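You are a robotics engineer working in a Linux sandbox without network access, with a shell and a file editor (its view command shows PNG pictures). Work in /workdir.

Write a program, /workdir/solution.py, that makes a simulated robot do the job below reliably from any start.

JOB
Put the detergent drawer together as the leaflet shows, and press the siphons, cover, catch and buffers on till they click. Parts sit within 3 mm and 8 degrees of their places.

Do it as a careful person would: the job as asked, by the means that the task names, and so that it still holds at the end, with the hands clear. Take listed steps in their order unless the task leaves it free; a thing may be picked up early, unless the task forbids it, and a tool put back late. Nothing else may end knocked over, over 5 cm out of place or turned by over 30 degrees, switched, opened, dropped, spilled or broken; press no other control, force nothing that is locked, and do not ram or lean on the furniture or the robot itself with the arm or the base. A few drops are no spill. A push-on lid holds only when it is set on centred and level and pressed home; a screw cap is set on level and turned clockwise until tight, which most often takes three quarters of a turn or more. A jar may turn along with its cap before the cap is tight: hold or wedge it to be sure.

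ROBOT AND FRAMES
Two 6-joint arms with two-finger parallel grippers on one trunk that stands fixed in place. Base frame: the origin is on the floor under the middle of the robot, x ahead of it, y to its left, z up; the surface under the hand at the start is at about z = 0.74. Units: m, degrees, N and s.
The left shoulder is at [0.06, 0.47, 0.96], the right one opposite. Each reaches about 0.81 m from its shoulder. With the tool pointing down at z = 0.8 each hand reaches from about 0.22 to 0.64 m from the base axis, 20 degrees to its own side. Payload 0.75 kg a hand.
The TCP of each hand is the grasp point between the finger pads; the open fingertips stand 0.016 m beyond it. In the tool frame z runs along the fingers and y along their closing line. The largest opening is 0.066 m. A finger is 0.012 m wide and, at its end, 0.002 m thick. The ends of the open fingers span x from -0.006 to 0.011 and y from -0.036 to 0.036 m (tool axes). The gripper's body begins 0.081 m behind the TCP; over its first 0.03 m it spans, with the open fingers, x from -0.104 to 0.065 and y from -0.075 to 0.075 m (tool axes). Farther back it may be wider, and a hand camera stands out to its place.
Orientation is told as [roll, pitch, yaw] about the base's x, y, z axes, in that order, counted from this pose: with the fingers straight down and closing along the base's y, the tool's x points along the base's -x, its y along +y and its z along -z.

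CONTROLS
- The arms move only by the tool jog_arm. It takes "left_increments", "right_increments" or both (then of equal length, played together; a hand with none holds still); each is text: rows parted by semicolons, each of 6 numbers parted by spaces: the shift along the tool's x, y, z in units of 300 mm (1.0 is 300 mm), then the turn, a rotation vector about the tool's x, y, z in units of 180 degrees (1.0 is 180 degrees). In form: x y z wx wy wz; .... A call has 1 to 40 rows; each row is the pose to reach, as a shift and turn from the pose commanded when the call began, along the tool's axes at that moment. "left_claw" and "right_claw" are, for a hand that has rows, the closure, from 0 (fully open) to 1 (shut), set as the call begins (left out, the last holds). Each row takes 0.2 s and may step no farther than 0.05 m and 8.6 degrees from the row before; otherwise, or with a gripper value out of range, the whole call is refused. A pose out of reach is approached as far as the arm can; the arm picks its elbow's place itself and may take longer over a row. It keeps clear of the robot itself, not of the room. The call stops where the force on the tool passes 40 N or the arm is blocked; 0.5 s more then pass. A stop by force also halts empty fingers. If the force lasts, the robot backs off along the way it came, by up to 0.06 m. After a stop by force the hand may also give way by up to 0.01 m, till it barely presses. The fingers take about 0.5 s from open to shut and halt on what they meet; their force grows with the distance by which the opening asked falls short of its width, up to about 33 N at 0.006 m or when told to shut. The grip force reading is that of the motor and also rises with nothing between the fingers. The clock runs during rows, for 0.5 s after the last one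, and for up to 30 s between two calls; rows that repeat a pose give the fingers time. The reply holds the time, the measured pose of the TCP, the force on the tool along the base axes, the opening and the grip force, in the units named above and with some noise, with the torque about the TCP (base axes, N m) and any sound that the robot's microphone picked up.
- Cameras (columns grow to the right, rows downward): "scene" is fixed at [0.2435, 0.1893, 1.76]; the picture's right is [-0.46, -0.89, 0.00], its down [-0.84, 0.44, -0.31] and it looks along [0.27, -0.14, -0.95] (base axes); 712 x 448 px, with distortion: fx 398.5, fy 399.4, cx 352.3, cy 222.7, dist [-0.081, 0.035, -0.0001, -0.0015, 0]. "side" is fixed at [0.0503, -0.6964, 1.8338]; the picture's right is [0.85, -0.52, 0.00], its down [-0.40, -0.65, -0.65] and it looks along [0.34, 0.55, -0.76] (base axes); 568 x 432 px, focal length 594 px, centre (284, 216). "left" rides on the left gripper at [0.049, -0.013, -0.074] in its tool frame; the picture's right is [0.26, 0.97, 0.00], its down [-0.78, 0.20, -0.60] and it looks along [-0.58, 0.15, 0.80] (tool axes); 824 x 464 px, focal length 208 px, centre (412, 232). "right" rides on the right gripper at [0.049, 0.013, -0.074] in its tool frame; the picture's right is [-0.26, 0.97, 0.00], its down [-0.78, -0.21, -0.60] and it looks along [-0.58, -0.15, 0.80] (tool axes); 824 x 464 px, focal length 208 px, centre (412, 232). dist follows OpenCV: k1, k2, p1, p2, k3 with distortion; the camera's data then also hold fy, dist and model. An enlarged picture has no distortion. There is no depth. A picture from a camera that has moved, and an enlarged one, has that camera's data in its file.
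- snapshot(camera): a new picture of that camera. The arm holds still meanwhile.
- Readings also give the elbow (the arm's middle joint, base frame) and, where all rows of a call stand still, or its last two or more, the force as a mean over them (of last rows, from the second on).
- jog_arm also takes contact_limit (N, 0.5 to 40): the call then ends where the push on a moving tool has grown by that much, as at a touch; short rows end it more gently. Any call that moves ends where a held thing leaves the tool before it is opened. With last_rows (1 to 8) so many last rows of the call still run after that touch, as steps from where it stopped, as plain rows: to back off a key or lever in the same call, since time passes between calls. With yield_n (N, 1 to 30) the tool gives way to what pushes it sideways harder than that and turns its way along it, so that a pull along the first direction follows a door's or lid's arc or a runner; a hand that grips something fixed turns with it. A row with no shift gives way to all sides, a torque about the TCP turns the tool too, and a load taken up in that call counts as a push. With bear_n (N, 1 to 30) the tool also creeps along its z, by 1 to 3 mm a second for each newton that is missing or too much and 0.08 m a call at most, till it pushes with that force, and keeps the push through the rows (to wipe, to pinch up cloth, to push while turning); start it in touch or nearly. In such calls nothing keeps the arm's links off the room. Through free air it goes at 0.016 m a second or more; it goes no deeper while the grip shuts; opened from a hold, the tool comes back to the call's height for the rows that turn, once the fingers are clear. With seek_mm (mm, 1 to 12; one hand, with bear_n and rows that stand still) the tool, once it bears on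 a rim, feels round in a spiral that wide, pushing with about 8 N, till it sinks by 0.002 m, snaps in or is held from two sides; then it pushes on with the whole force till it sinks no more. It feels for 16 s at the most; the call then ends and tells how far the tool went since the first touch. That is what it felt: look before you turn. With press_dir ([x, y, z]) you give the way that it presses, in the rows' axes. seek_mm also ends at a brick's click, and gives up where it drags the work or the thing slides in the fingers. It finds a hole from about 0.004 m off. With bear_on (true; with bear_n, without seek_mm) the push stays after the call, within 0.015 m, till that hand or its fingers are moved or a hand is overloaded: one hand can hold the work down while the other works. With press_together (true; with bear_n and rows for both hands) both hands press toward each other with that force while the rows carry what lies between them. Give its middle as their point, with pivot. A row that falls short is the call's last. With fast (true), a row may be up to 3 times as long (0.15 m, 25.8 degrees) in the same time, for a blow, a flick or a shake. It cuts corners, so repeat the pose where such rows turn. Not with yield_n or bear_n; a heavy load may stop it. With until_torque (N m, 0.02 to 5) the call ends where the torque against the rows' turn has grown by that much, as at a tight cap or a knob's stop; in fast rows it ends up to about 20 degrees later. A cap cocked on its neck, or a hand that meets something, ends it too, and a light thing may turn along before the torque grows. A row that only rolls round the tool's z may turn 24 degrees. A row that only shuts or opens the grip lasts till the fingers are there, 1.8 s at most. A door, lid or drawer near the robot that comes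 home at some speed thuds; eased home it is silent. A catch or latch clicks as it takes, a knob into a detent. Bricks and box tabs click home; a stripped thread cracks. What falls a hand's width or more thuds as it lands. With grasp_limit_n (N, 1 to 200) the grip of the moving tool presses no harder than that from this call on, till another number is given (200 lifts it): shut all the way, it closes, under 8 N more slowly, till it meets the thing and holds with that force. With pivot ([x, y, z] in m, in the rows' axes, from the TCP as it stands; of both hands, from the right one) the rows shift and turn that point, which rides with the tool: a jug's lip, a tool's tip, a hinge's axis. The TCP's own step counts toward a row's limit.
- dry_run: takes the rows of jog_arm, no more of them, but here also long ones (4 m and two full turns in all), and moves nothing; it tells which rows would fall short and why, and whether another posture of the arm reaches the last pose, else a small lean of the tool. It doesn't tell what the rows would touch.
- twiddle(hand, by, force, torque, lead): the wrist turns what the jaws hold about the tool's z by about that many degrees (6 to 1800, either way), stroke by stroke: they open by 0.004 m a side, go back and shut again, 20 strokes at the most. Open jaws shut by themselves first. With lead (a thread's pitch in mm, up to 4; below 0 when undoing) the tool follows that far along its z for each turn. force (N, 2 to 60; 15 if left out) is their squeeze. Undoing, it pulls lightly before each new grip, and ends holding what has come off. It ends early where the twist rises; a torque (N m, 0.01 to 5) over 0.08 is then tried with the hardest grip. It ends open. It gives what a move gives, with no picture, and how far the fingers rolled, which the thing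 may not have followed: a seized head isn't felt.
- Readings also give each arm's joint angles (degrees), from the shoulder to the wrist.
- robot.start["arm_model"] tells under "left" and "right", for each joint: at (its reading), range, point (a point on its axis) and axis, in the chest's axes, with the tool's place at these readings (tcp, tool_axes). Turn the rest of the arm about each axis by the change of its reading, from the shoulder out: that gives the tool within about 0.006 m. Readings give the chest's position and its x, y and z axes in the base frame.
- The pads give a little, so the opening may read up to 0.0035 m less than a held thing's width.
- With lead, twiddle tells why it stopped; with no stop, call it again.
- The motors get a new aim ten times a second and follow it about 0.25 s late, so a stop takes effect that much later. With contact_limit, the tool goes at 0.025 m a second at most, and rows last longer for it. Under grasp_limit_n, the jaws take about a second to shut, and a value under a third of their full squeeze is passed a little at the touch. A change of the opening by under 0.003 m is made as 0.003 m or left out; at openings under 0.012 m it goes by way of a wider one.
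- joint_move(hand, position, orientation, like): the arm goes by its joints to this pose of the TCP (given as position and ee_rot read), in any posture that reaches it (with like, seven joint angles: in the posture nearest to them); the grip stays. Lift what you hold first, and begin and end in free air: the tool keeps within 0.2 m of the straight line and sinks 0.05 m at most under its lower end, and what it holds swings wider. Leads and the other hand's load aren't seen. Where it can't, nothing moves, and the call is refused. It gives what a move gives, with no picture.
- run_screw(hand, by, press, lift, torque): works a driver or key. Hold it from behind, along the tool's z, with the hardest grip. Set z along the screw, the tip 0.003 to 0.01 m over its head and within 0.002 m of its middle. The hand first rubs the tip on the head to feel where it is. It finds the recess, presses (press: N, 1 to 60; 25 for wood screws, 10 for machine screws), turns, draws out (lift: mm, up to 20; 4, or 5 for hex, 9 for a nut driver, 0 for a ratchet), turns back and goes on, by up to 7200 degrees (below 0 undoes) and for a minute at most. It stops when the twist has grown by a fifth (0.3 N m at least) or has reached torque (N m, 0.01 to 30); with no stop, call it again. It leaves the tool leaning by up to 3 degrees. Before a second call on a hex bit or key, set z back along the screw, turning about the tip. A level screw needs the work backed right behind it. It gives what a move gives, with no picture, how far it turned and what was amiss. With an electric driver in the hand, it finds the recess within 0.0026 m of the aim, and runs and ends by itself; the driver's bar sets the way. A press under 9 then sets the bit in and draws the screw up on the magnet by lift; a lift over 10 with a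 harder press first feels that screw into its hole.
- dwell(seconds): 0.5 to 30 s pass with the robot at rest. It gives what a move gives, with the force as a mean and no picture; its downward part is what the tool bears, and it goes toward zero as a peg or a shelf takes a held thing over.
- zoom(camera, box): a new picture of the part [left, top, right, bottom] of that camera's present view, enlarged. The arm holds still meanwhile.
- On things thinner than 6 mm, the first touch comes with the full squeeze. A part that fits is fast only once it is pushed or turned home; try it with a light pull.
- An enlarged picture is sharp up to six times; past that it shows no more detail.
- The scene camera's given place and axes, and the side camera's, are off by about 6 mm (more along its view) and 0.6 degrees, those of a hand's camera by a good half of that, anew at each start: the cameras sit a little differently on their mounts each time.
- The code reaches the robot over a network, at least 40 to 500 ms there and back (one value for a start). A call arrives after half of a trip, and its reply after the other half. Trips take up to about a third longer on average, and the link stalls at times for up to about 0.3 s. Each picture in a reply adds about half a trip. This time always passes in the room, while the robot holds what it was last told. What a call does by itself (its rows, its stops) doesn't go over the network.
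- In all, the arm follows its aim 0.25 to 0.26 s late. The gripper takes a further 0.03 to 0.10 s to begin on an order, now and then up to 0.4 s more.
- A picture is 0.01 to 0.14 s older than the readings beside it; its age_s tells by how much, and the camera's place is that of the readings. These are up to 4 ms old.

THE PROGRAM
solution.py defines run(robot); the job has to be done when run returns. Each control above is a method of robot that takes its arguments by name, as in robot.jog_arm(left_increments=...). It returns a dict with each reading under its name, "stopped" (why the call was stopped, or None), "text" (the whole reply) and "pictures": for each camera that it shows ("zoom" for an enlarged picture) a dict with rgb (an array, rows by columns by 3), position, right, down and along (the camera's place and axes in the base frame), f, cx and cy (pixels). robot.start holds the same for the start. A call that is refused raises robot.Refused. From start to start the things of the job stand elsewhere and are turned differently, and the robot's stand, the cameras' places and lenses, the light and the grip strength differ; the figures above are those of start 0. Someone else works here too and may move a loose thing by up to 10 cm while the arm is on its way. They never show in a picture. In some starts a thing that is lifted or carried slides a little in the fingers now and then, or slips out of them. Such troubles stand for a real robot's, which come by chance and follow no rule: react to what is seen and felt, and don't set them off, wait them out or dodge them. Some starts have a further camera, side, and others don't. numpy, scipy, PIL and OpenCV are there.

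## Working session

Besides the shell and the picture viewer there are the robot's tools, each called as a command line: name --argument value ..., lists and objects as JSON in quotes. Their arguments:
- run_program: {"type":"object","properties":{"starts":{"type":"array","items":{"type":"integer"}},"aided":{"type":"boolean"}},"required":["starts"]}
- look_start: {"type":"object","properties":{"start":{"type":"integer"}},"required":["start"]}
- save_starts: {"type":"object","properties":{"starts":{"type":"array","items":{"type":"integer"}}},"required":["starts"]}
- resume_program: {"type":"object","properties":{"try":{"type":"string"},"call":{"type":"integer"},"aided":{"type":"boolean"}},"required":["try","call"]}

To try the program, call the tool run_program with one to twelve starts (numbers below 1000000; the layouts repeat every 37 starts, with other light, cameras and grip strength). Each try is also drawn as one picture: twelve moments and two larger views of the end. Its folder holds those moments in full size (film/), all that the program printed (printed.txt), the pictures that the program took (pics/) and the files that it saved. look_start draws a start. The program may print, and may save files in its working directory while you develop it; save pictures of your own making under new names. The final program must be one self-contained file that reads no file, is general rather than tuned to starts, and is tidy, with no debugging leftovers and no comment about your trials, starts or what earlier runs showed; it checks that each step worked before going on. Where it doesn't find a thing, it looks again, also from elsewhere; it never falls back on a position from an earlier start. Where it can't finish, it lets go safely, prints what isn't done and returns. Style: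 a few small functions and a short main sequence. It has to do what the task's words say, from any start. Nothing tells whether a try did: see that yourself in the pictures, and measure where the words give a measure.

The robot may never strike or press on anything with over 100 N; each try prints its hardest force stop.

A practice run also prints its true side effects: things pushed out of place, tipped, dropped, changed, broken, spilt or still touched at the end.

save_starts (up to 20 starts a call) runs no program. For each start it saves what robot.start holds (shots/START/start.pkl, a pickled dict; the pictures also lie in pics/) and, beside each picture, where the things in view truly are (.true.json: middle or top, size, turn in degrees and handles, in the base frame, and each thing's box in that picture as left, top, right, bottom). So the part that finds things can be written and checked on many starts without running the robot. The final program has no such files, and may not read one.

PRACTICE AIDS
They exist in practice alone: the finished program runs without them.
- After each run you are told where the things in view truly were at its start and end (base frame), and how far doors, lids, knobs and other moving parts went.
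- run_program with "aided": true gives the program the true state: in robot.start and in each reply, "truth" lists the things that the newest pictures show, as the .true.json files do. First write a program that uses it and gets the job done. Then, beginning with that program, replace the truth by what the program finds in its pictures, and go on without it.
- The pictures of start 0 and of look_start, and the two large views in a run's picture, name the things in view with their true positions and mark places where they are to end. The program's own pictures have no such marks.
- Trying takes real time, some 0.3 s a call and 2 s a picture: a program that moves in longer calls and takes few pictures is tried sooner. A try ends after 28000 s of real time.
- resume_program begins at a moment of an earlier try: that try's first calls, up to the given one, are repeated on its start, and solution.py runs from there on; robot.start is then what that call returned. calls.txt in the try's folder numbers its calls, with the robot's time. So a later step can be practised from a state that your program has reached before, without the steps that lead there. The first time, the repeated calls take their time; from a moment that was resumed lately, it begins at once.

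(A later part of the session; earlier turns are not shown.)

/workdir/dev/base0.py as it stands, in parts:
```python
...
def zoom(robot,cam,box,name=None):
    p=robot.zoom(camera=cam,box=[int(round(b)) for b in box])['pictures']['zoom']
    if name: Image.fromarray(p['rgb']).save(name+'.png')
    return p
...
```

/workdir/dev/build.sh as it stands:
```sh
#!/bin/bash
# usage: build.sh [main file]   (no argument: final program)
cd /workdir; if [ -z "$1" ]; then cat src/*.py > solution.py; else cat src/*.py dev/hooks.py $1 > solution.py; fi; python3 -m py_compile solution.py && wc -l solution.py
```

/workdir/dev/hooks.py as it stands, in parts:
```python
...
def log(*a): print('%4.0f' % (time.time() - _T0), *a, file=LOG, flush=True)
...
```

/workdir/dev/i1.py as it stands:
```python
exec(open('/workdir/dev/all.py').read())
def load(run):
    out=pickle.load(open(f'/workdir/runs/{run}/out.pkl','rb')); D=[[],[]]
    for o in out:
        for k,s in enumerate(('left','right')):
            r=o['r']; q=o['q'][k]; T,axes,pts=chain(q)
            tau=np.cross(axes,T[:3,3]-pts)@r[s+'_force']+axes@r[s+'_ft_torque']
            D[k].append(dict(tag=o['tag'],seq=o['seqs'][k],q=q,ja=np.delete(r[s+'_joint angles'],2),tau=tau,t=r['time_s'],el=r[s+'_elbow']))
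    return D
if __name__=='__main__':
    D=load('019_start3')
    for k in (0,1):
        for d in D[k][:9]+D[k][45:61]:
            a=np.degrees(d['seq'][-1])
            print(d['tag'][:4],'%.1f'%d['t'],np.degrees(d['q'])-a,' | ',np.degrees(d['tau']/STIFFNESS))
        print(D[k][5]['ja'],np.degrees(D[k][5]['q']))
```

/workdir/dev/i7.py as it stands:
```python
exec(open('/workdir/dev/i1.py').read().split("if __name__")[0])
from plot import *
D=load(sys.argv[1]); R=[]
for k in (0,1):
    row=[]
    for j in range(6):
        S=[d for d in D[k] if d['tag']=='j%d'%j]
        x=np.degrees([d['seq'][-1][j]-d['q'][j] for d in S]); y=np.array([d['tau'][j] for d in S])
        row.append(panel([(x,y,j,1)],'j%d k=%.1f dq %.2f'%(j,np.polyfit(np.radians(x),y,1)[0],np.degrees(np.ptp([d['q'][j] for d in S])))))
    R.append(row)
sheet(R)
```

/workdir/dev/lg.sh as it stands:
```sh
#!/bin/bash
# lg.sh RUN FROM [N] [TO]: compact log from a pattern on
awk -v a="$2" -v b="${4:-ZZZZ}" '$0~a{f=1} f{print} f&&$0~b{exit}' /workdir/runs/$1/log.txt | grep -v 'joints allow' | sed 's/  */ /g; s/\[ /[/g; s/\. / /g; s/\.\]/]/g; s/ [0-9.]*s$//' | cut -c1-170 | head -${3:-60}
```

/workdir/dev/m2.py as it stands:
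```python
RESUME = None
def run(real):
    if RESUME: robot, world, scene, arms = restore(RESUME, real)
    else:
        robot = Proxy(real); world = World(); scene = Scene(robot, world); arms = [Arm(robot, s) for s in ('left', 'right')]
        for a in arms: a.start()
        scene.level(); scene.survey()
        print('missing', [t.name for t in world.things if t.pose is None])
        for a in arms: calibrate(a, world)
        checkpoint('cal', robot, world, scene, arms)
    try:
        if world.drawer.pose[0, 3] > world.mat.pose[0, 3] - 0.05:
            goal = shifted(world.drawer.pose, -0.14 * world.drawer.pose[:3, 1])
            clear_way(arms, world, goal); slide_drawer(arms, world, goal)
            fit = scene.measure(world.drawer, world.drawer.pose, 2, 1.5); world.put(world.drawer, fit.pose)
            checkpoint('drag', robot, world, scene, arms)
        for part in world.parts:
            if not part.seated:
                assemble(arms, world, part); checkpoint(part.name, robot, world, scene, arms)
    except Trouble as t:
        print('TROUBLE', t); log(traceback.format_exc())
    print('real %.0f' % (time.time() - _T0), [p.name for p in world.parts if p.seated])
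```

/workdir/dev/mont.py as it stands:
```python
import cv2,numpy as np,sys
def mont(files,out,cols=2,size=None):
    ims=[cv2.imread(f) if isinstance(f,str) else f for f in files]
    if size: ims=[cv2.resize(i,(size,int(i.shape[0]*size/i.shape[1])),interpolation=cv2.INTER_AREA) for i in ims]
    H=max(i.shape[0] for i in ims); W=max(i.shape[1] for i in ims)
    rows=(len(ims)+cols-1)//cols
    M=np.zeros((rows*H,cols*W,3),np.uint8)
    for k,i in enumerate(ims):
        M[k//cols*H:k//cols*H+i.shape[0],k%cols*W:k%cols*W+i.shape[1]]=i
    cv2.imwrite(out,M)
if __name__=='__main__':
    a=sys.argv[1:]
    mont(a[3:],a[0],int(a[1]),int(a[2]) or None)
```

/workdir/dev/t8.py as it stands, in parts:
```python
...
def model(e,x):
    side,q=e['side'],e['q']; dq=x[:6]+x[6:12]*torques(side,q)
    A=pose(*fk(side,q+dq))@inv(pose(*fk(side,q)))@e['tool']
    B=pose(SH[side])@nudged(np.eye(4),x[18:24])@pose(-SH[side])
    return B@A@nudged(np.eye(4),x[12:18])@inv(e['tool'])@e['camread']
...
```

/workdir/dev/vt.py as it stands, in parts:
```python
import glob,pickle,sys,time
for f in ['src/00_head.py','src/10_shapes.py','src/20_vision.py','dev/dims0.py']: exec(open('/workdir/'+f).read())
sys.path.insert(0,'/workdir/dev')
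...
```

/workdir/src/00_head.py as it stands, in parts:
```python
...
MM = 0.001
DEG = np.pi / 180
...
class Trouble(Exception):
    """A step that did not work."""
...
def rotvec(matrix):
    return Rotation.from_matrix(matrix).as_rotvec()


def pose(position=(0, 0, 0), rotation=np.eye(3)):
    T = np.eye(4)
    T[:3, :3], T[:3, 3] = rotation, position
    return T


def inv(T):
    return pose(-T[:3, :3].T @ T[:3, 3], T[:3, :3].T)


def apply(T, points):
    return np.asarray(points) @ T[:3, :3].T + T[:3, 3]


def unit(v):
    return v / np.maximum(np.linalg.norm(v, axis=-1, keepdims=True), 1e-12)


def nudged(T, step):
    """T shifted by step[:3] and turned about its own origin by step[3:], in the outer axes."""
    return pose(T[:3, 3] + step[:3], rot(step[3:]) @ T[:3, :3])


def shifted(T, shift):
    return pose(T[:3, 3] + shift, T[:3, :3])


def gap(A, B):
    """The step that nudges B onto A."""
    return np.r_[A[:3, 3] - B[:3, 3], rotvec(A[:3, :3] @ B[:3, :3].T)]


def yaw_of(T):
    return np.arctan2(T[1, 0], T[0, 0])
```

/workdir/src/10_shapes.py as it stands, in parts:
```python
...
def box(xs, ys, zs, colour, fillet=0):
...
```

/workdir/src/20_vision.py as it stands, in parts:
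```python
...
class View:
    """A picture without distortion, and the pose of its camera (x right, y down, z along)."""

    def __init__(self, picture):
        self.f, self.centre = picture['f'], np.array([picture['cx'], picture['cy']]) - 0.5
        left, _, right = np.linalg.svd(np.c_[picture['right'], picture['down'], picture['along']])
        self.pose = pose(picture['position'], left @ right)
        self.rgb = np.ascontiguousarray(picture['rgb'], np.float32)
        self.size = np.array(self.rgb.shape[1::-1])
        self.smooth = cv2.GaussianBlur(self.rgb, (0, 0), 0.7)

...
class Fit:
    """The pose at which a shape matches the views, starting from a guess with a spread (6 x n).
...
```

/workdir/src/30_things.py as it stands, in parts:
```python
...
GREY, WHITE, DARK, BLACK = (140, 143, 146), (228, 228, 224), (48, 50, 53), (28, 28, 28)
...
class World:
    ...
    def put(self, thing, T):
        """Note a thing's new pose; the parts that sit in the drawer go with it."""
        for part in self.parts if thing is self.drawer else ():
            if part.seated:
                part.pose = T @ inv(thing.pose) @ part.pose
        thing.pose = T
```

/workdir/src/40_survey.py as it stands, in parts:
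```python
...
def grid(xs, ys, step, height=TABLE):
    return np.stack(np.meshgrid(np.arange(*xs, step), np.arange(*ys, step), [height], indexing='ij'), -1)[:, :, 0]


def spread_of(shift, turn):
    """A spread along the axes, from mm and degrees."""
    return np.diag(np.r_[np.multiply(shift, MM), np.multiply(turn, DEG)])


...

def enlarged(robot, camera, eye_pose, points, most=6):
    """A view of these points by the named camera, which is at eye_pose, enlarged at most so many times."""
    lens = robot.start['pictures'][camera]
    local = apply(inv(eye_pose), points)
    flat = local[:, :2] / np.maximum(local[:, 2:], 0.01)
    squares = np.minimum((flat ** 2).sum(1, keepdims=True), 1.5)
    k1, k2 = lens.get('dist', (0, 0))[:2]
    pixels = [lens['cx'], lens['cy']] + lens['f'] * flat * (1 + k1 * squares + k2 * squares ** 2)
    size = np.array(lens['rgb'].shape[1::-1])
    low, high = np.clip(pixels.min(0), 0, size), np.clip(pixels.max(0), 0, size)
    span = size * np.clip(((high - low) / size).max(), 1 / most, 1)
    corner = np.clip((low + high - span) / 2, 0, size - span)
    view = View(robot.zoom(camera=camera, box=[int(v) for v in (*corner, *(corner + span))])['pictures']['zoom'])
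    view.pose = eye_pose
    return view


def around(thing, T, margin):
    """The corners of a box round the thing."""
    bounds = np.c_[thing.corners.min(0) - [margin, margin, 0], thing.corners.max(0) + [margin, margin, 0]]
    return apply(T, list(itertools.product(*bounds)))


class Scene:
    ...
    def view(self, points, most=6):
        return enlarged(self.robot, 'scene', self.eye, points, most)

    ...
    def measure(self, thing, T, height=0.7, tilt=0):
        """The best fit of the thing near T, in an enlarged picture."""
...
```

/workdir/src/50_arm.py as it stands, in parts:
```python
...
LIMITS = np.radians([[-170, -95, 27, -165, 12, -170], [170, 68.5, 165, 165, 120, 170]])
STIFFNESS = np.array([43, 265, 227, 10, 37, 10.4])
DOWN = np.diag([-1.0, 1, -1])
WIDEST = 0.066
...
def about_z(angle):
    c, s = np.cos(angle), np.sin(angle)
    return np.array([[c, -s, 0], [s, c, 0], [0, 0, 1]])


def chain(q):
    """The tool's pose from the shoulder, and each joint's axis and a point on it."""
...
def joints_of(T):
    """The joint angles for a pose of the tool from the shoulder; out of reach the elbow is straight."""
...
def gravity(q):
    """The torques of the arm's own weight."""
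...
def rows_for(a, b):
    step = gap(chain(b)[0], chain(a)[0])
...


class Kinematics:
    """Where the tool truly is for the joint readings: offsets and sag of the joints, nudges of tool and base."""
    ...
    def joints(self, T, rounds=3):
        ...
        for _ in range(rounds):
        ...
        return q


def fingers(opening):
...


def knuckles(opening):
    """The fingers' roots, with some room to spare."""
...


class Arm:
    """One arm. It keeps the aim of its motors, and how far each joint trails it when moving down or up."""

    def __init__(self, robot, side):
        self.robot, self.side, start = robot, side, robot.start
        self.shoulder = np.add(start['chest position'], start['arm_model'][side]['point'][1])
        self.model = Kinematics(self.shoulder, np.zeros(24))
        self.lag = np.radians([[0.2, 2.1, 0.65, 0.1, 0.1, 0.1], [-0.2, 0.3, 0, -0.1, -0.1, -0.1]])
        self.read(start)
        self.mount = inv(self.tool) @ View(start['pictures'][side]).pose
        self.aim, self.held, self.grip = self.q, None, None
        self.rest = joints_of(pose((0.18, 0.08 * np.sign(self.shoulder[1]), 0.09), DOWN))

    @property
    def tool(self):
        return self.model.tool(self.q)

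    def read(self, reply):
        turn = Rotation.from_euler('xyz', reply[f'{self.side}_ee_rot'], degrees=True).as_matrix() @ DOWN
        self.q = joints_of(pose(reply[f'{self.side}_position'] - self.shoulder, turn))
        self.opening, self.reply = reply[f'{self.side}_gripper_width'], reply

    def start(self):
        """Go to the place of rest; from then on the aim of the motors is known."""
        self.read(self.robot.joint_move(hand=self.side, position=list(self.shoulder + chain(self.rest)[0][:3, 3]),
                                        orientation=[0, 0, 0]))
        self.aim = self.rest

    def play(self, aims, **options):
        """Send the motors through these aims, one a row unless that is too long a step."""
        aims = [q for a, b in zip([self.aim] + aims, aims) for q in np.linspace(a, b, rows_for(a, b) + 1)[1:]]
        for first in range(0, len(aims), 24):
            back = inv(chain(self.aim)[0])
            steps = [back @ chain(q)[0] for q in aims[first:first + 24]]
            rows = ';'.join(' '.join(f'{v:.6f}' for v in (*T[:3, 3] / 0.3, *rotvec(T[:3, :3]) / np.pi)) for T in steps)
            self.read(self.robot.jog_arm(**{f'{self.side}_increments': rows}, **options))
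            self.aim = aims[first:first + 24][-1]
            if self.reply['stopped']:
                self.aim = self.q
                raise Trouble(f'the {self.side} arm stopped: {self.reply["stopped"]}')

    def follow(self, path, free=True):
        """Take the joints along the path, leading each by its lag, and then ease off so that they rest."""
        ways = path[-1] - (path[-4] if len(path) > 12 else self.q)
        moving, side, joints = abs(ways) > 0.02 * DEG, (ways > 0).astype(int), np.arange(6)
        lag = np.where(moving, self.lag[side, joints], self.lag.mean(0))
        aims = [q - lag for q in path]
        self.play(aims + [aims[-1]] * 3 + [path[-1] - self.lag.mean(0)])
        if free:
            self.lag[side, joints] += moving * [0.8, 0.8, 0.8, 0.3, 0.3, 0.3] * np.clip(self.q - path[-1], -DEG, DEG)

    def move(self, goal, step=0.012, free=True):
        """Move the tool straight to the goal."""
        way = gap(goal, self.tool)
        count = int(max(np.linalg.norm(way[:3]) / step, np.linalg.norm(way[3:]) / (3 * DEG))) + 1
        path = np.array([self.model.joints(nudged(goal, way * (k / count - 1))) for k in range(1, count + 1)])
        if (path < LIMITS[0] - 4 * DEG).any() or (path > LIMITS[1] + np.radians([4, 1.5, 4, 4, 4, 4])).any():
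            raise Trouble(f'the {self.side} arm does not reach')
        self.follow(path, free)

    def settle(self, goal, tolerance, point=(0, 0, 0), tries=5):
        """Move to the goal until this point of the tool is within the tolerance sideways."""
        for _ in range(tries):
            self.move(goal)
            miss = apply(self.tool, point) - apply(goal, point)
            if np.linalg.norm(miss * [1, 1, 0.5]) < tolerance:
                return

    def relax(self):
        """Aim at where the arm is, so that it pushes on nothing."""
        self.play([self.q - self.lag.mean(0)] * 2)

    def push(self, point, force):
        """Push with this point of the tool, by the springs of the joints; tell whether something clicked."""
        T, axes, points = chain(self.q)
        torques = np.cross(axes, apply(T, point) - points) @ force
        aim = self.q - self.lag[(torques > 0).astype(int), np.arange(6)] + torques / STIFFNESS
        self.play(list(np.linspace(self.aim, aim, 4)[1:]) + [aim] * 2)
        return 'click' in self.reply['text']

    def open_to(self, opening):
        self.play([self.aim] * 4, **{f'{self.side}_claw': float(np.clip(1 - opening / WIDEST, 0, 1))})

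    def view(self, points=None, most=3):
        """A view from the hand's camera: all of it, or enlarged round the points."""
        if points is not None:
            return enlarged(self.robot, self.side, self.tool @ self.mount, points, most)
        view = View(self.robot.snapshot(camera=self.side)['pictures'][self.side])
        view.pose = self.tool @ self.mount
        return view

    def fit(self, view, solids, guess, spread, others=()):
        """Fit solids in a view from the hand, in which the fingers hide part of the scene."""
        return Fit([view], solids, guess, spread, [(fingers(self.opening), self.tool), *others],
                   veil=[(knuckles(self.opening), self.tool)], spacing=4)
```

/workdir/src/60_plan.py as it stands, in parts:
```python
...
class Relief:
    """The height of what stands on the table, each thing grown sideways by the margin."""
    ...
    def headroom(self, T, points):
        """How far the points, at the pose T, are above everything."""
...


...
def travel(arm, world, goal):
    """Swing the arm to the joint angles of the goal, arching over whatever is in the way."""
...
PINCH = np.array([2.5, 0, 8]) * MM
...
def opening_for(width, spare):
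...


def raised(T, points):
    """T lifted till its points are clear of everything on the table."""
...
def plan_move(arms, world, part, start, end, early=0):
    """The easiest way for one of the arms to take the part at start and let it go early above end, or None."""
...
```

run_program --starts '[3]'

```text
start 3: the program ran to its end; ended at 94 s after 71 calls; force stops 1, the hardest at 43 N; side effects: none; picture: runs/023_start3/film.png
truly, at the start (base frame, m): long divider middle [0.541, 0.298, 0.768], turned -8.0 degrees; long divider middle [0.535, 0.251, 0.768], turned -8.0 degrees; liquid gate middle [0.641, -0.191, 0.776], turned -94.0 degrees; prewash baffle middle [0.689, -0.195, 0.776], turned -94.0 degrees; powder sieve middle [0.641, -0.336, 0.771], turned -112.0 degrees; drawer front middle [0.612, 0.414, 0.77], turned -81.0 degrees; blue siphon middle [0.556, -0.182, 0.76], turned -110.0 degrees; pink siphon middle [0.593, -0.233, 0.76], turned -76.0 degrees; softener cover middle [0.557, -0.312, 0.749], turned -84.0 degrees; rubber buffer middle [0.462, -0.192, 0.748], turned -105.0 degrees; rubber buffer middle [0.458, -0.273, 0.748], turned -128.0 degrees; release catch middle [0.484, -0.319, 0.749], turned -68.0 degrees; detergent drawer middle [0.55, 0.018, 0.773], turned -90.0 degrees; divider holder middle [0.538, 0.277, 0.748], turned -98.0 degrees
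truly, at the end (base frame, m): long divider middle [0.541, 0.298, 0.768], turned -8.0 degrees; long divider middle [0.535, 0.251, 0.768], turned -8.0 degrees; liquid gate middle [0.641, -0.191, 0.776], turned -94.0 degrees; prewash baffle middle [0.689, -0.195, 0.776], turned -94.0 degrees; powder sieve middle [0.641, -0.336, 0.771], turned -112.0 degrees; drawer front middle [0.612, 0.414, 0.77], turned -81.0 degrees; blue siphon middle [0.556, -0.182, 0.76], turned -110.0 degrees; pink siphon middle [0.593, -0.233, 0.76], turned -76.0 degrees; softener cover middle [0.557, -0.312, 0.749], turned -84.0 degrees; rubber buffer middle [0.462, -0.192, 0.748], turned -105.0 degrees; rubber buffer middle [0.458, -0.273, 0.748], turned -128.0 degrees; release catch middle [0.484, -0.319, 0.749], turned -68.0 degrees; divider holder middle [0.538, 0.277, 0.748], turned -98.0 degrees; gate holder middle [0.665, -0.193, 0.748], turned -94.0 degrees
stopped in row 2 (right hand): the force on the tool passed its limit at 43 N (the readings are from after the stop); the commanded pose is now the measured one
```

```bash
cd /workdir; python3 dev/i7.py 023_start3
```

```text
(no output)
```

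View /tmp/a.png

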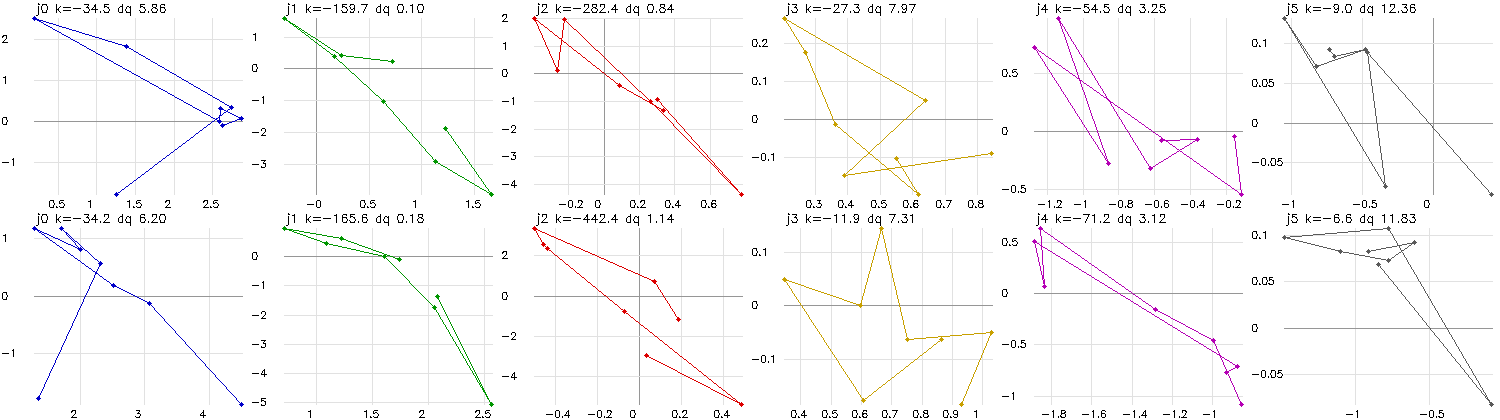

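```bash
cd /workdir; cat > dev/i8.py <<'EOF'
exec(open('/workdir/dev/all.py').read())
out=pickle.load(open('/workdir/runs/023_start3/out.pkl','rb'))
for o in out:
    if o['tag'] in ('down','j1','j2','j4'): print(o['tag'],np.degrees(o['seqs'][0][-1]-o['q'][0]).round(1),o['r']['left_position'],o['r']['left_force'],o['r']['left_ft_torque'][1], o['r']['stopped'] and 'STOP' or '')
EOF
python3 dev/i8.py | sed 's/  */ /g' | sed -n '7,$p'
```

```text
down [-0.1 -0.2 -0.1 -0.1 -0.1 -0.1] [0.4183, 0.5003, 0.7626] [1.8, -1.0, 4.7] 0.36 
down [-0.1 -0.3 -0. -0.1 -0.2 -0.1] [0.418, 0.5004, 0.7561] [1.3, 0.2, 5.0] 0.31 
down [-0.1 0.5 -0. -0.1 -0.9 -0.1] [0.4186, 0.5004, 0.7554] [-6.0, -0.8, 21.6] 0.43 
down [-0. 0.6 -0. -0. -0.8 -0.1] [0.4188, 0.5002, 0.7554] [-5.8, -1.0, 21.6] 0.41 
down [-0. 0.6 -0. -0. -0.8 -0.1] [0.4188, 0.5002, 0.7554] [-6.4, 0.8, 22.1] 0.33 
down [-0. 0.6 -0. -0. -0.8 -0.1] [0.4188, 0.5002, 0.7554] [-5.3, -0.4, 21.9] 0.26 
down [-0. 0.6 -0. -0. -0.8 -0.1] [0.4188, 0.5002, 0.7554] [-6.2, 0.1, 21.6] 0.27 
down [-0. 0.6 -0. -0. -0.8 -0.1] [0.4188, 0.5002, 0.7554] [-5.5, -0.1, 21.9] 0.26 
down [-0. 0.6 -0. -0. -0.8 -0.1] [0.4188, 0.5002, 0.7554] [-6.5, -0.7, 21.8] 0.28 
down [-0. 0.6 -0. -0. -0.8 -0.1] [0.4188, 0.5002, 0.7554] [-6.7, -0.8, 22.6] 0.23 
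down [-0. 0.6 -0. -0. -0.8 -0.1] [0.4188, 0.5002, 0.7554] [-6.5, -1.0, 21.6] 0.23 
j1 [ 2.5 1.2 -0.2 0.5 -0.6 -0.7] [0.4196, 0.4829, 0.7558] [-5.4, 0.0, 8.2] -0.03 
j1 [ 2.6 1.7 -0.2 0.5 -0.6 -0.7] [0.4198, 0.4829, 0.7556] [-9.1, 0.2, 15.2] -0.32 
j1 [ 2.6 1.1 -0.1 0.5 -0.9 -0.6] [0.4197, 0.4829, 0.7558] [-2.8, 1.2, 10.1] 0.15 
j1 [ 2.6 0.6 -0.1 0.5 -0.9 -0.6] [0.4197, 0.4829, 0.7558] [-3.7, 0.9, 4.1] -0.29 
j1 [ 2.6 0.2 -0.1 0.5 -0.9 -0.5] [0.4196, 0.4828, 0.756] [2.9, 0.5, -2.5] 0.1 
j1 [ 2.5 -0.3 -0.1 0.8 -1. -0.7] [0.4197, 0.4823, 0.7562] [3.7, -0.1, -6.1] 0.16 
j1 [ 2.7 0.2 -0.1 0.3 -0.8 -0.3] [0.4199, 0.4821, 0.7563] [3.1, 0.1, -2.2] 0.25 
j1 [ 2.7 0.7 -0.1 0.3 -0.9 -0.1] [0.42, 0.4821, 0.7563] [0.6, -0.2, -0.2] 0.28 
j2 [ 2.7 0.7 0.3 0.5 -0.8 -0.3] [0.4195, 0.4818, 0.756] [1.5, 0.4, 0.4] -0.17 
j2 [ 2.7 0.7 0.8 0.5 -0.7 -0.4] [0.4194, 0.4818, 0.756] [10.1, 1.8, -0.6] 0.08 
j2 [ 2.7 0.8 0.3 0.7 -0.8 -0.7] [0.4193, 0.4819, 0.7561] [2.0, 0.8, 0.0] -0.1 
j2 [ 2.7 0.8 -0.2 0.5 -0.8 -0.4] [0.4194, 0.4819, 0.7561] [-4.9, 1.0, 1.6] 0.08 
j2 [ 2.7 0.7 -0.3 0.6 -0.7 -0.4] [0.4231, 0.4819, 0.7572] [0.0, -0.2, 1.1] 0.31 
j2 [ 2.7 0.7 -0.4 0.6 -0.8 -0.5] [0.4257, 0.4819, 0.7584] [-5.0, -0.2, 2.5] 0.25 
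j2 [ 2.7 0.7 0.1 0.3 -0.6 -0. ] [0.426, 0.4827, 0.7584] [0.2, 0.9, 0.3] -0.28 
j2 [ 2.8 0.7 0.3 0.2 -0.7 -0.2] [0.4239, 0.4822, 0.7575] [2.2, -0.1, 1.2] -0.13 
j4 [ 2.7 0.7 -0. 0.4 -0.6 -0.5] [0.4177, 0.4823, 0.7562] [-1.4, -0.3, 0.2] -0.36 
j4 [ 2.8 0.7 -0.1 0.3 -0.4 -0.3] [0.4149, 0.4818, 0.7563] [-1.2, -0.1, 0.4] -0.31 
j4 [ 2.7 0.7 -0.1 0.4 -0.6 -0.5] [0.4172, 0.4819, 0.7561] [3.2, -0.1, 0.4] 0.32 
j4 [ 2.8 0.7 -0.1 0.3 -1.1 -0.2] [0.4191, 0.4818, 0.7561] [-3.7, -0.5, 2.6] 0.24 
j4 [ 2.7 0.6 -0. 0.7 -0.9 -0.7] [0.4238, 0.4817, 0.756] [2.9, 0.9, 0.9] 0.31 
j4 [ 2.8 0.6 0. 0.6 -1.3 -0.7] [0.426, 0.4817, 0.7561] [-2.0, 0.4, 2.6] 0.35 
j4 [ 2.7 0.7 -0.1 0.6 -0.1 -0.6] [0.426, 0.4819, 0.756] [1.9, 0.0, 1.6] -0.15 
j4 [ 2.7 0.6 0. 0.4 -0.2 -0.6] [0.4228, 0.4823, 0.756] [-1.2, 0.8, 0.2] -0.28 
```

```bash
cd /workdir
cat > /tmp/g.py <<'EOF'
exec(open('/workdir/dev/all.py').read())
for q in ([5,47,42,3,80,-30],[-5,30,72,-12,60,20],[24,-31,121,0,90,24],[5,38,56,10,72,30],[0,60,38,0,50,0]): print(q,gravity(np.radians(q)))
EOF
python3 /tmp/g.py; dev/lg.sh 018_start3 "learn" 14 | cut -c1-150; grep -m14 'move [lr] [0-9][0-9]' runs/018_start4/log.txt | sed 's/  */ /g' | cut -c1-130
```

```text
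[5, 47, 42, 3, 80, -30] [ 0.    8.91  3.81 -0.04  0.13 -0.  ]
[-5, 30, 72, -12, 60, 20] [ 0.    7.77  3.82  0.12  0.21 -0.  ]
[24, -31, 121, 0, 90, 24] [0.   1.65 3.67 0.   0.   0.  ]
[5, 38, 56, 10, 72, 30] [ 0.    8.38  3.84 -0.12  0.17  0.  ]
[0, 60, 38, 0, 50, 0] [ 0.    9.69  4.01 -0.    0.37  0.  ]
 47 learn 1 1 mm [0.95] deg [0.2] off [0.64 -0.2 -0.43 -1.52 2.55 -0.62]
 53 move l 18 q [-71 50 50 26 95 -94] err [0.2 -0.4 -0.7] dq [0.04 0.3 -0.45 -0.1 0.25 0.19] 
 55 fit 27 sighting s0.65 n347 [2.1 6 0.9] [1.1 0.9 1.7]
 55 learn 2 2 mm [4.86 1.16] deg [0.99 0.31] off [-1.1 -0.08 0.46 -1.24 0.63 -2.04]
 62 move l 21 q [-39 45 59 -22 68 19] err [-0.5 0.9 -2.3] dq [-0.06 0.07 0.23 0.28 -0.09 -0.19] 
 63 fit 28 sighting s0.72 n825 [-2.2 -2.6 1.5] [-0.3 0.8 -0.4]
 64 learn 3 3 mm [6.3 2.56 0.28] deg [1.38 0.52 0.12] off [-0.53 0.16 0.46 -0.8 0.18 -1.74]
 69 move l 12 q [-19 36 74 -31 59 79] err [-0.5 0.6 0.9] dq [0.01 -0.23 0.2 0.13 -0.03 0.1 ] 
 71 fit 29 sighting s0.62 n384 [1.6 -2.7 0.3] [-0.3 -0.1 0.3]
 71 learn 4 4 mm [5.52 3.03 0.75 0.65] deg [1.26 0.65 0.15 0.23] off [-0.17 0.67 0.11 -0.69 0.42 -1.46]
 76 move l 11 q [-11 20 95 -15 45 102] err [0.2 0.8 1.3] dq [-0.02 -0.28 0.2 0.36 -0.3 -0.17] 
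 77 fit 30 sighting s0.61 n239 [2.1 -0.8 0.3] [-0.2 -0.3 0.4]
 77 learn 5 5 mm [5.49 3.01 0.83 0.69 1.22] deg [1.26 0.62 0.18 0.15 0.35] off [-0.14 0.7 0.14 -0.67 0.45 -1.41]
 83 move l 18 q [-31 38 70 -9 77 7] err [-1.4 0.3 0.1] dq [-0.05 -0.28 0.49 -0.03 -0.21 0.06] 
 51 move l 20 q [-48. 14. 96. -0. 63. 0.] err [-1.7 0.5 -0.6] dq [-0.09 0. 0.08 -0.09 0.32 -0.1 ] 
 58 move l 16 q [-76. 48. 53. 29. 93. -85.] err [-1. 1. -2.2] dq [-0.02 -0.06 0.52 -0.18 -0.23 -0.22] 
 68 move l 21 q [-44. 51. 46. -21. 81. 27.] err [ 2. 0.7 -1.7] dq [ 0.11 0.45 -0.61 0.27 0.26 0.08] 
 72 move l 11 q [-26. 35. 75. -26. 55. 66.] err [-1.3 0.5 0.8] dq [-0.03 -0.29 0.31 0.09 0.05 -0.18] 
 77 move l 12 q [-18. 22. 92. -8. 48. 91.] err [0.6 1.2 1. ] dq [ 0.17 -0.27 0.34 -0.2 -0.52 0.61] 
 84 move l 18 q [-37. 40. 66. -8. 81. 2.] err [0.5 0.9 1.3] dq [ 0.05 -0.07 -0.14 0.19 0.26 0.02] 
 97 move l 22 q [ 24. -31. 121. -0. 90. 24.] err [ 0. -0.8 5.4] dq [-0.22 -1.18 -0.21 0.03 -0.26 -0.13] 
 109 move r 19 q [39. 14. 96. 0. 63. -0.] err [ 0.4 -0.4 -0.8] dq [-0.12 0.12 -0.02 0.12 0. -0.09] 
 117 move r 19 q [ 65. 51. 48. -22. 98. 98.] err [-2.4 0.7 -2.6] dq [ 0.22 0.15 0.24 0.17 -0.12 -0.18] 
 124 move r 20 q [35. 40. 67. 22. 60. -9.] err [-0.8 -2.8 -3.8] dq [-0.12 -0.02 0.68 -0.17 -0.25 -0.13] 
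 131 move r 15 q [ 13. 39. 69. 32. 65. -87.] err [ 0.6 -0.7 2. ] dq [-0.07 -0.28 0.12 -0.01 -0.14 -0.13] 
 138 move r 11 q [ 5. 20. 95. 18. 47. -109.] err [1.8 0.8 2.9] dq [ 0.05 -0.11 -0.33 0.09 0.02 -0.26] 
 144 move r 18 q [ 27. 38. 70. 10. 78. -13.] err [ 1.3 -0.2 2.4] dq [-0. -0.07 -0.4 -0.25 0.29 0.08] 
 156 move r 21 q [-24. -31. 121. 0. 90. -24.] err [-1.2 -0.1 4.4] dq [-0.2 -1.09 -0.14 0.03 -0.06 0.01] 
```

```bash
cd /workdir; python3 - <<'EOF'
import re
p='src/50_arm.py'; s=open(p).read()
s=s.replace("""DOWN = np.diag""","""SAG = np.radians([0, 0.155, 0.113, 0, 0, 0])            # of the joints, for each N m of their load
RUB = np.radians([0, 0.06, 0, 0, 0, 0])                 # their play in friction, for each N m
JITTER = np.radians([0.05, 0.15, 0.3, 0.1, 0.2, 0.1])   # by how much the motors miss an aim
DOWN = np.diag""")
a=s.index("class Arm:"); 
s=s[:a]+'''class Arm:
    """One arm. It keeps the aim of its motors, and learns how far the joints trail that aim."""

    def __init__(self, robot, side):
        self.robot, self.side, start = robot, side, robot.start
        self.shoulder = np.add(start['chest position'], start['arm_model'][side]['point'][1])
        self.model = Kinematics(self.shoulder, np.zeros(24))
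        self.bias, self.friction = np.radians([[0, 0, 0, 0, 0.14, 0], [0.08, 0.4, 0.43, 0.14, 0.25, 0.13]])
        self.clicks, self.held, self.grip = 0, None, None
        self.read(start)
        self.aim, self.mount = self.q, inv(self.tool) @ View(start['pictures'][side]).pose
        self.rest = joints_of(pose((0.18, 0.08 * np.sign(self.shoulder[1]), 0.09), DOWN))

    @property
    def tool(self):
        return self.model.tool(self.q)

    def read(self, reply):
        turn = Rotation.from_euler('xyz', reply[f'{self.side}_ee_rot'], degrees=True).as_matrix() @ DOWN
        self.q = joints_of(pose(reply[f'{self.side}_position'] - self.shoulder, turn))
        self.opening, self.reply = reply[f'{self.side}_gripper_width'], reply
        self.clicks += 'click' in reply['text']

    def start(self):
        """Go to the place of rest; from then on the aim of the motors is known."""
        self.read(self.robot.joint_move(hand=self.side, position=list(self.shoulder + chain(self.rest)[0][:3, 3]),
                                        orientation=[0, 0, 0]))
        self.aim = self.rest

    def play(self, aims, **options):
        """Send the motors through these aims, one a row unless that is too long a step."""
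        aims = [q for a, b in zip([self.aim] + aims, aims) for q in np.linspace(a, b, rows_for(a, b) + 1)[1:]]
        for first in range(0, len(aims), 24):
            back = inv(chain(self.aim)[0])
            steps = [back @ chain(q)[0] for q in aims[first:first + 24]]
            rows = ';'.join(' '.join(f'{v:.6f}' for v in (*T[:3, 3] / 0.3, *rotvec(T[:3, :3]) / np.pi)) for T in steps)
            self.read(self.robot.jog_arm(**{f'{self.side}_increments': rows}, **options))
            self.aim = aims[first:first + 24][-1]
            if self.reply['stopped']:
                self.aim = self.q
                raise Trouble(f'the {self.side} arm stopped: {self.reply["stopped"]}')

    def aim_for(self, q, ways=0):
        """The aim at which the joints come to rest at q, when they have moved these ways."""
        load = gravity(q)
        return q - SAG * load - self.bias + (self.friction + RUB * abs(load)) * np.clip(ways / JITTER, -1, 1)

    def follow(self, path, free=True):
        """Take the joints along the path; what they miss its end by in free air is learnt from."""
        ways = path - np.r_[[self.q] * 3, path][:len(path)]
        aims = [self.aim_for(q, way) for q, way in zip(path, ways)]
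        self.play(aims + aims[-1:] * (1 + (len(path) > 4)))
        miss = free * (abs(ways[-1]) > JITTER) * np.clip(self.q - path[-1], -3 * JITTER, 3 * JITTER)
        self.bias += 0.1 * miss
        self.friction = np.maximum(self.friction - 0.07 * miss * np.sign(ways[-1]), 0)

    def move(self, goal, step=0.012, free=True):
        """Move the tool straight to the goal."""
        way = gap(goal, self.tool)
        count = int(max(np.linalg.norm(way[:3]) / step, np.linalg.norm(way[3:]) / (3 * DEG))) + 1
        path = np.array([self.model.joints(nudged(goal, way * (k / count - 1))) for k in range(1, count + 1)])
        if (path < LIMITS[0] - 4 * DEG).any() or (path > LIMITS[1] + np.radians([4, 1.5, 4, 4, 4, 4])).any():
            raise Trouble(f'the {self.side} arm does not reach')
        self.follow(path, free)

    def settle(self, goal, tolerance, point=(0, 0, 0), tries=4):
        """Move to the goal until this point of the tool is within the tolerance of it, sideways above all."""
        for _ in range(tries):
            self.move(goal)
            if np.linalg.norm((apply(self.tool, point) - apply(goal, point)) * [1, 1, 0.6]) < tolerance:
                return

    def push(self, point, force):
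        """Push with this point of the tool, by the springs of the joints."""
        T, axes, points = chain(self.q)
        bends = np.cross(axes, apply(T, point) - points) @ force / STIFFNESS
        aim = self.aim_for(self.q, bends) + bends
        self.play([(self.aim + aim) / 2, aim, aim])

    def relax(self):
        """Aim at where the arm is, so that it pushes on nothing."""
        self.push((0, 0, 0), 0 * Z)

    def open_to(self, opening):
        self.play([self.aim] * 4, **{f'{self.side}_claw': float(np.clip(1 - opening / WIDEST, 0, 1))})

    def view(self, points=None, most=3):
        """A view from the hand's camera: all of it, or enlarged round the points."""
        if points is None:
            self.read(self.robot.snapshot(camera=self.side))
        else:
            self.read(enlarge(self.robot, self.side, self.tool @ self.mount, points, most))
        return View(self.reply['pictures'][self.side if points is None else 'zoom'], self.tool @ self.mount)

    def fit(self, view, solids, guess, spread, others=()):
        """Fit solids in a view from the hand, in which the fingers hide part of the scene."""
        return Fit([view], solids, guess, spread, [(fingers(self.opening), self.tool), *others],
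                   veil=[(knuckles(self.opening), self.tool)], spacing=4)
'''
open(p,'w').write(s)
p='src/20_vision.py'; s=open(p).read()
s=s.replace("def __init__(self, picture):","def __init__(self, picture, eye=None):").replace("self.pose = pose(picture['position'], left @ right)","self.pose = pose(picture['position'], left @ right) if eye is None else eye")
open(p,'w').write(s)
p='src/40_survey.py'; s=open(p).read()
s=s.replace('''def enlarged(robot, camera, eye_pose, points, most=6):
    """A view of these points by the named camera, which is at eye_pose, enlarged at most so many times."""''','''def enlarge(robot, camera, eye_pose, points, most):
    """Take a picture of these points with the named camera, which is at eye_pose, enlarged at most so many times."""''')
s=s.replace('''    view = View(robot.zoom(camera=camera, box=[int(v) for v in (*corner, *(corner + span))])['pictures']['zoom'])
    view.pose = eye_pose
    return view
''','''    return robot.zoom(camera=camera, box=[int(v) for v in (*corner, *(corner + span))])
''')
s=s.replace("return enlarged(self.robot, 'scene', self.eye, points, most)","return View(enlarge(self.robot, 'scene', self.eye, points, most)['pictures']['zoom'], self.eye)")
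open(p,'w').write(s)
EOF
cat > src/80_skills.py <<'EOF'

# ---------------------------------------------------------------- taking and leaving things

TIP = np.array([[x, 0, 16] for x in (-2, 8)]) * MM


def look_at(arm, world, thing, spread, view=None):
    """Measure the thing's pose with the hand's camera."""
    view = view or arm.view(around(thing, thing.pose, 0.02))
    held = [(arm.held.solids, arm.tool @ arm.grip)] if arm.held else []
    guess, shift = thing.pose, np.eye(4)
    for narrowing in (1, 0.5):
        others = [(solids, shift @ T) for solids, T in world.others(thing, arm.held)]
        fit = arm.fit(view, thing.solids, guess, spread * narrowing, others + held)
        guess, shift = fit.pose, fit.pose @ inv(thing.pose)
    if fit.score < 0.4 or fit.count < 12:
        raise Trouble(f'the {thing.name} is not where it was')
    world.put(thing, fit.pose)


def look_at_grip(arm, world, shift=2, turn=3):
    """Measure how the held part sits between the fingers."""
    part = arm.held
    view = arm.view(around(part, arm.tool @ arm.grip, 0.008), 6)
    tool, T = arm.tool, arm.tool @ arm.grip
    spread = np.kron(np.eye(2), tool[:3, :3]) @ spread_of((shift, 0.5, shift), (0.7, turn, 1.5))
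    spread[:3, 3:] = np.cross(spread[3:, 3:].T, T[:3, 3] - apply(tool, PINCH)).T
    fit = arm.fit(view, part.solids, T, spread, world.others(part))
    if fit.score < 0.3:
        raise Trouble(f'the {part.name} is not in the fingers as it should be')
    arm.grip = inv(tool) @ fit.pose


def take_hold(arm, world, thing, plan):
    """Close the fingers on the thing, and check its width between them."""
    thing.pose = plan.start
    arm.open_to(opening_for(plan.width, 0.012))
    travel(arm, world, arm.model.joints(raised(thing.pose @ plan.grasp, TIP)))
    look_at(arm, world, thing, spread_of((4, 4, 1.5), (0.3, 0.3, 3 * (thing.turns > 0))))
    goal = thing.pose @ plan.grasp
    arm.settle(shifted(goal, 0.014 * Z), 2.5 * MM)
    arm.settle(goal, 1.3 * MM)
    arm.open_to(0)
    if not plan.width - 4 * MM < arm.opening < plan.width + 2 * MM or arm.opening < 0.5 * MM:
        raise Trouble(f'the fingers did not close on the {thing.name}')
    arm.held, arm.grip, arm.width = thing, inv(plan.grasp), plan.width


def pick(arm, world, part, plan):
    take_hold(arm, world, part, plan)
    arm.move(shifted(arm.tool, 0.018 * Z), step=0.004, free=False)
    arm.move(raised(arm.tool, apply(arm.grip, part.corners)))
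    look_at_grip(arm, world)


def let_go(arm, world):
    """Open the fingers and lift them straight off."""
    arm.relax()
    world.put(arm.held, arm.tool @ arm.grip)
    arm.held = None
    arm.open_to(opening_for(arm.width, 0.007))
    arm.move(raised(arm.tool, TIP), step=0.008)


def slide_drawer(arms, world, goal):
    """Take the drawer by its near wall and slide it to the goal."""
    drawer = world.drawer
    plan = plan_move(arms, world, drawer, drawer.pose, goal)
    if plan is None:
        raise Trouble('the drawer cannot be reached')
    arm = plan.arm
    rest(arms, world, arm)
    take_hold(arm, world, drawer, plan)
    end = shifted(goal @ plan.grasp, 0.003 * Z)
    arm.move(pose([*arm.tool[:2, 3], end[2, 3]], arm.tool[:3, :3]), free=False)
    arm.move(end, step=0.008, free=False)
    arm.move(shifted(arm.tool, -0.005 * Z), free=False)
    let_go(arm, world)
    rest(arms, world)


def set_down(arm, world, T):
    """Stand the held part on the table."""
    part = arm.held
    travel(arm, world, arm.model.joints(raised(T @ inv(arm.grip), apply(arm.grip, part.corners))))
    look_at_grip(arm, world, 1, 1.5)
    arm.settle(shifted(T, 0.008 * Z) @ inv(arm.grip), 2 * MM)
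    arm.move(shifted(T, -0.004 * Z) @ inv(arm.grip), step=0.004, free=False)
    let_go(arm, world)
    part.pose = T


def free_places(world, part, reserved=()):
    """Poses for the part on bare table, those in easiest reach first."""
    relief = Relief(world.others(part) + list(reserved), part.radius + 0.028)
    places = grid((0.33, 0.56), (-0.44, 0.45), 0.02).reshape(-1, 3)
    places = [p for p in places if relief.headroom(np.eye(4), [p]) > -0.001]
    places.sort(key=lambda p: abs(p[0] - 0.42) + 0.5 * abs(p[1] - 0.3 * np.sign(part.pose[1, 3])))
    yaws = [yaw_of(world.drawer.pose @ part.seat), yaw_of(part.pose), yaw_of(part.pose) + np.pi / 2][:3 if part.turns else 1]
    return [pose(p, about_z(yaw)) for p in places[:12:3] for yaw in yaws]


def rest(arms, world, busy=None):
    """Take the arms out of the way, but for the busy one."""
    for arm in arms:
        if arm is not busy and abs(arm.q - arm.rest).max() > 5 * DEG:
            travel(arm, world, arm.rest)


def carry(arms, world, plan, part):
    rest(arms, world, plan.arm)
    pick(plan.arm, world, part, plan)


def clear_way(arms, world, goal):
    """Set aside the parts that stand where the drawer is to slide."""
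    drawer = world.drawer
    lane = [([box((-150, 150), (-90, 90), (0, 50), WHITE)], shifted(goal, (drawer.pose - goal)[:3, 3] * k)) for k in (0, 0.5, 1)]
    relief = Relief(lane, 8 * MM)
    for part in world.parts:
        if not part.seated and relief.headroom(part.pose, part.corners) < -0.01:
            plans = (plan_move(arms, world, part, part.pose, T) for T in free_places(world, part, lane))
            plan = next(filter(None, plans))
            carry(arms, world, plan, part)
            set_down(plan.arm, world, plan.end)


# ---------------------------------------------------------------- seating the parts

SHIFTS = np.array([(0, 0), (0, 0), (1.3, 0), (-1.3, 0), (0, 1.3), (0, -1.3), (2.5, 0), (-2.5, 0), (1.3, 1.3), (-1.3, -1.3),
                   (1.3, -1.3), (-1.3, 1.3)]) * MM


def heights(arm, seat):
    """How high the corners of the held part's underside are above the seat."""
    corners = arm.held.corners
    return apply(inv(seat) @ arm.tool @ arm.grip, corners[corners[:, 2] == 0])[:, 2]


def enter(arm, world, seat):
    """Bring the held part over its seat in the drawer, and lower it into its guides."""
    drawer, part = world.drawer, arm.held

    def tool_at(height, shift=(0, 0, 0)):
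        return shifted(drawer.pose @ shifted(seat, height * Z) @ inv(arm.grip), shift)

    travel(arm, world, arm.model.joints(raised(tool_at(0), apply(arm.grip, part.corners))))
    look_at(arm, world, drawer, spread_of((4, 4, 2), (0.7, 0.7, 1.5)), arm.view())
    arm.move(tool_at(part.entry + 0.011))
    for ahead, across in SHIFTS:
        look_at_grip(arm, world, 1, 1.5)
        look_at(arm, world, drawer, spread_of((2, 2, 1.5), (0.5, 0.5, 0.7)), arm.view())
        forward = unit((arm.tool @ arm.mount)[:3, 2] * [1, 1, 0])
        shift = ahead * forward + across * np.cross(Z, forward)
        arm.settle(tool_at(part.entry + 0.005, shift), 1.5 * MM, arm.grip[:3, 3], tries=2)
        arm.move(tool_at(part.entry - 0.007, shift), step=0.007, free=False)
        log('  tap', gap(inv(drawer.pose @ seat) @ arm.tool @ arm.grip, pose(part.entry * Z)) * [1e3, 1e3, 1e3, 57, 57, 57])
        if heights(arm, drawer.pose @ seat).mean() < part.entry - 0.0035:
            look_at_grip(arm, world, 1, 2)
            h = heights(arm, drawer.pose @ seat) - part.entry; log('  ends', h.min() * 1e3, h.max() * 1e3)
            if heights(arm, drawer.pose @ seat).max() < part.entry - 0.0025:
                return
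        arm.move(tool_at(part.entry + 0.011), free=False)
    raise Trouble(f'the {part.name} does not go into its guides')


def push_home(arm, world, point):
    """Push ever harder with this point of the tool, till a click is heard."""
    for force in range(6, 43, 4):
        if not arm.clicks:
            arm.push(point, -force * world.drawer.pose[:3, 2])
            log('  push', force, arm.clicks, arm.reply[arm.side + '_force'], apply(arm.tool, point) * 1e3)
    arm.relax()


def press(arm, world, part):
    """Press on the part's top with the shut fingertips."""
    arm.open_to(0)
    look_at(arm, world, world.drawer, spread_of((2, 2, 1.5), (0.5, 0.5, 0.7)), arm.view())
    tip = TIP[apply(arm.tool, TIP)[:, 2].argmin()] if arm.tool[2, 2] > -0.98 else TIP.mean(0)
    touch = shifted(arm.tool, apply(world.drawer.pose @ part.seat, part.height * Z) - apply(arm.tool, tip))
    arm.settle(shifted(touch, 0.012 * Z), 1.5 * MM, tip)
    arm.move(shifted(touch, -0.002 * Z), step=0.005, free=False)
    push_home(arm, world, tip)
    log('  pressed', gap(arm.tool, touch)[:3] * 1e3)
    arm.move(raised(arm.tool, TIP))


def install(arm, world, seat):
    """Put the held part into the drawer."""
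    part, arm.clicks = arm.held, 0
    enter(arm, world, seat)
    up = world.drawer.pose[:3, 2]
    arm.move(shifted(arm.tool, ((part.early or -0.002) - heights(arm, world.drawer.pose @ seat).mean()) * up), step=0.006, free=False)
    log('  lowered', gap(inv(world.drawer.pose @ seat) @ arm.tool @ arm.grip, np.eye(4)) * [1e3, 1e3, 1e3, 57, 57, 57])
    if part.clicks and not part.early:
        push_home(arm, world, arm.grip[:3, 3])
    elif not part.early:
        arm.push(arm.grip[:3, 3], -4 * up)
    look_at_grip(arm, world, 1, 2)
    h = heights(arm, world.drawer.pose @ seat); log('  final', h.min() * 1e3, h.max() * 1e3)
    if h.max() > part.early + 0.005:
        raise Trouble(f'the {part.name} does not go down')
    let_go(arm, world)
    part.pose, part.seated = world.drawer.pose @ seat, True
    if part.clicks and not arm.clicks:
        press(arm, world, part)


def plan_seating(arms, world, part, start):
    return plan_move(arms, world, part, start, world.drawer.pose @ part.seat, part.early)


def assemble(arms, world, part):
    plan = plan_seating(arms, world, part, part.pose)
    if plan is None:
        slot = [world.drawer.pose @ other.seat for other in world.parts if other is not part and other.grips == part.grips
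                and other.base and not other.seated]
        for via in slot + free_places(world, part):
            first = plan_seating(arms, world, part, via) and plan_move(arms, world, part, part.pose, via)
            if first:
                carry(arms, world, first, part)
                if any(via is T for T in slot):
                    install(first.arm, world, inv(world.drawer.pose) @ first.end)
                    part.seated = False
                else:
                    set_down(first.arm, world, first.end)
                break
        plan = plan_seating(arms, world, part, part.pose)
    log('PLAN', part.name, plan.arm.side, 'cost %.1f' % plan.cost, 'lean %.0f' % np.degrees(np.arcsin(plan.grasp[2, 0])), plan.grasp[:3, 3] * 1e3, plan.width)
    carry(arms, world, plan, part)
    install(plan.arm, world, inv(world.drawer.pose) @ plan.end)
EOF
python3 - <<'EOF'
p='/workdir/dev/m2.py'; s=open(p).read()
s=s.replace("""            if not part.seated:
""","""            if not part.seated:
                if part.name == 'front':
                    slide_drawer(arms, world, shifted(world.drawer.pose, (world.mat.pose - world.drawer.pose)[:3, 3] * X + 0.001 * Z))
                    fit = scene.measure(world.drawer, world.drawer.pose, 2, 1.5); world.put(world.drawer, fit.pose)
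""").replace("    except Trouble as t:","        rest(arms, world)\n    except Trouble as t:")
open(p,'w').write(s)
EOF
dev/build.sh dev/m2.py
```

```text
1350 solution.py
```

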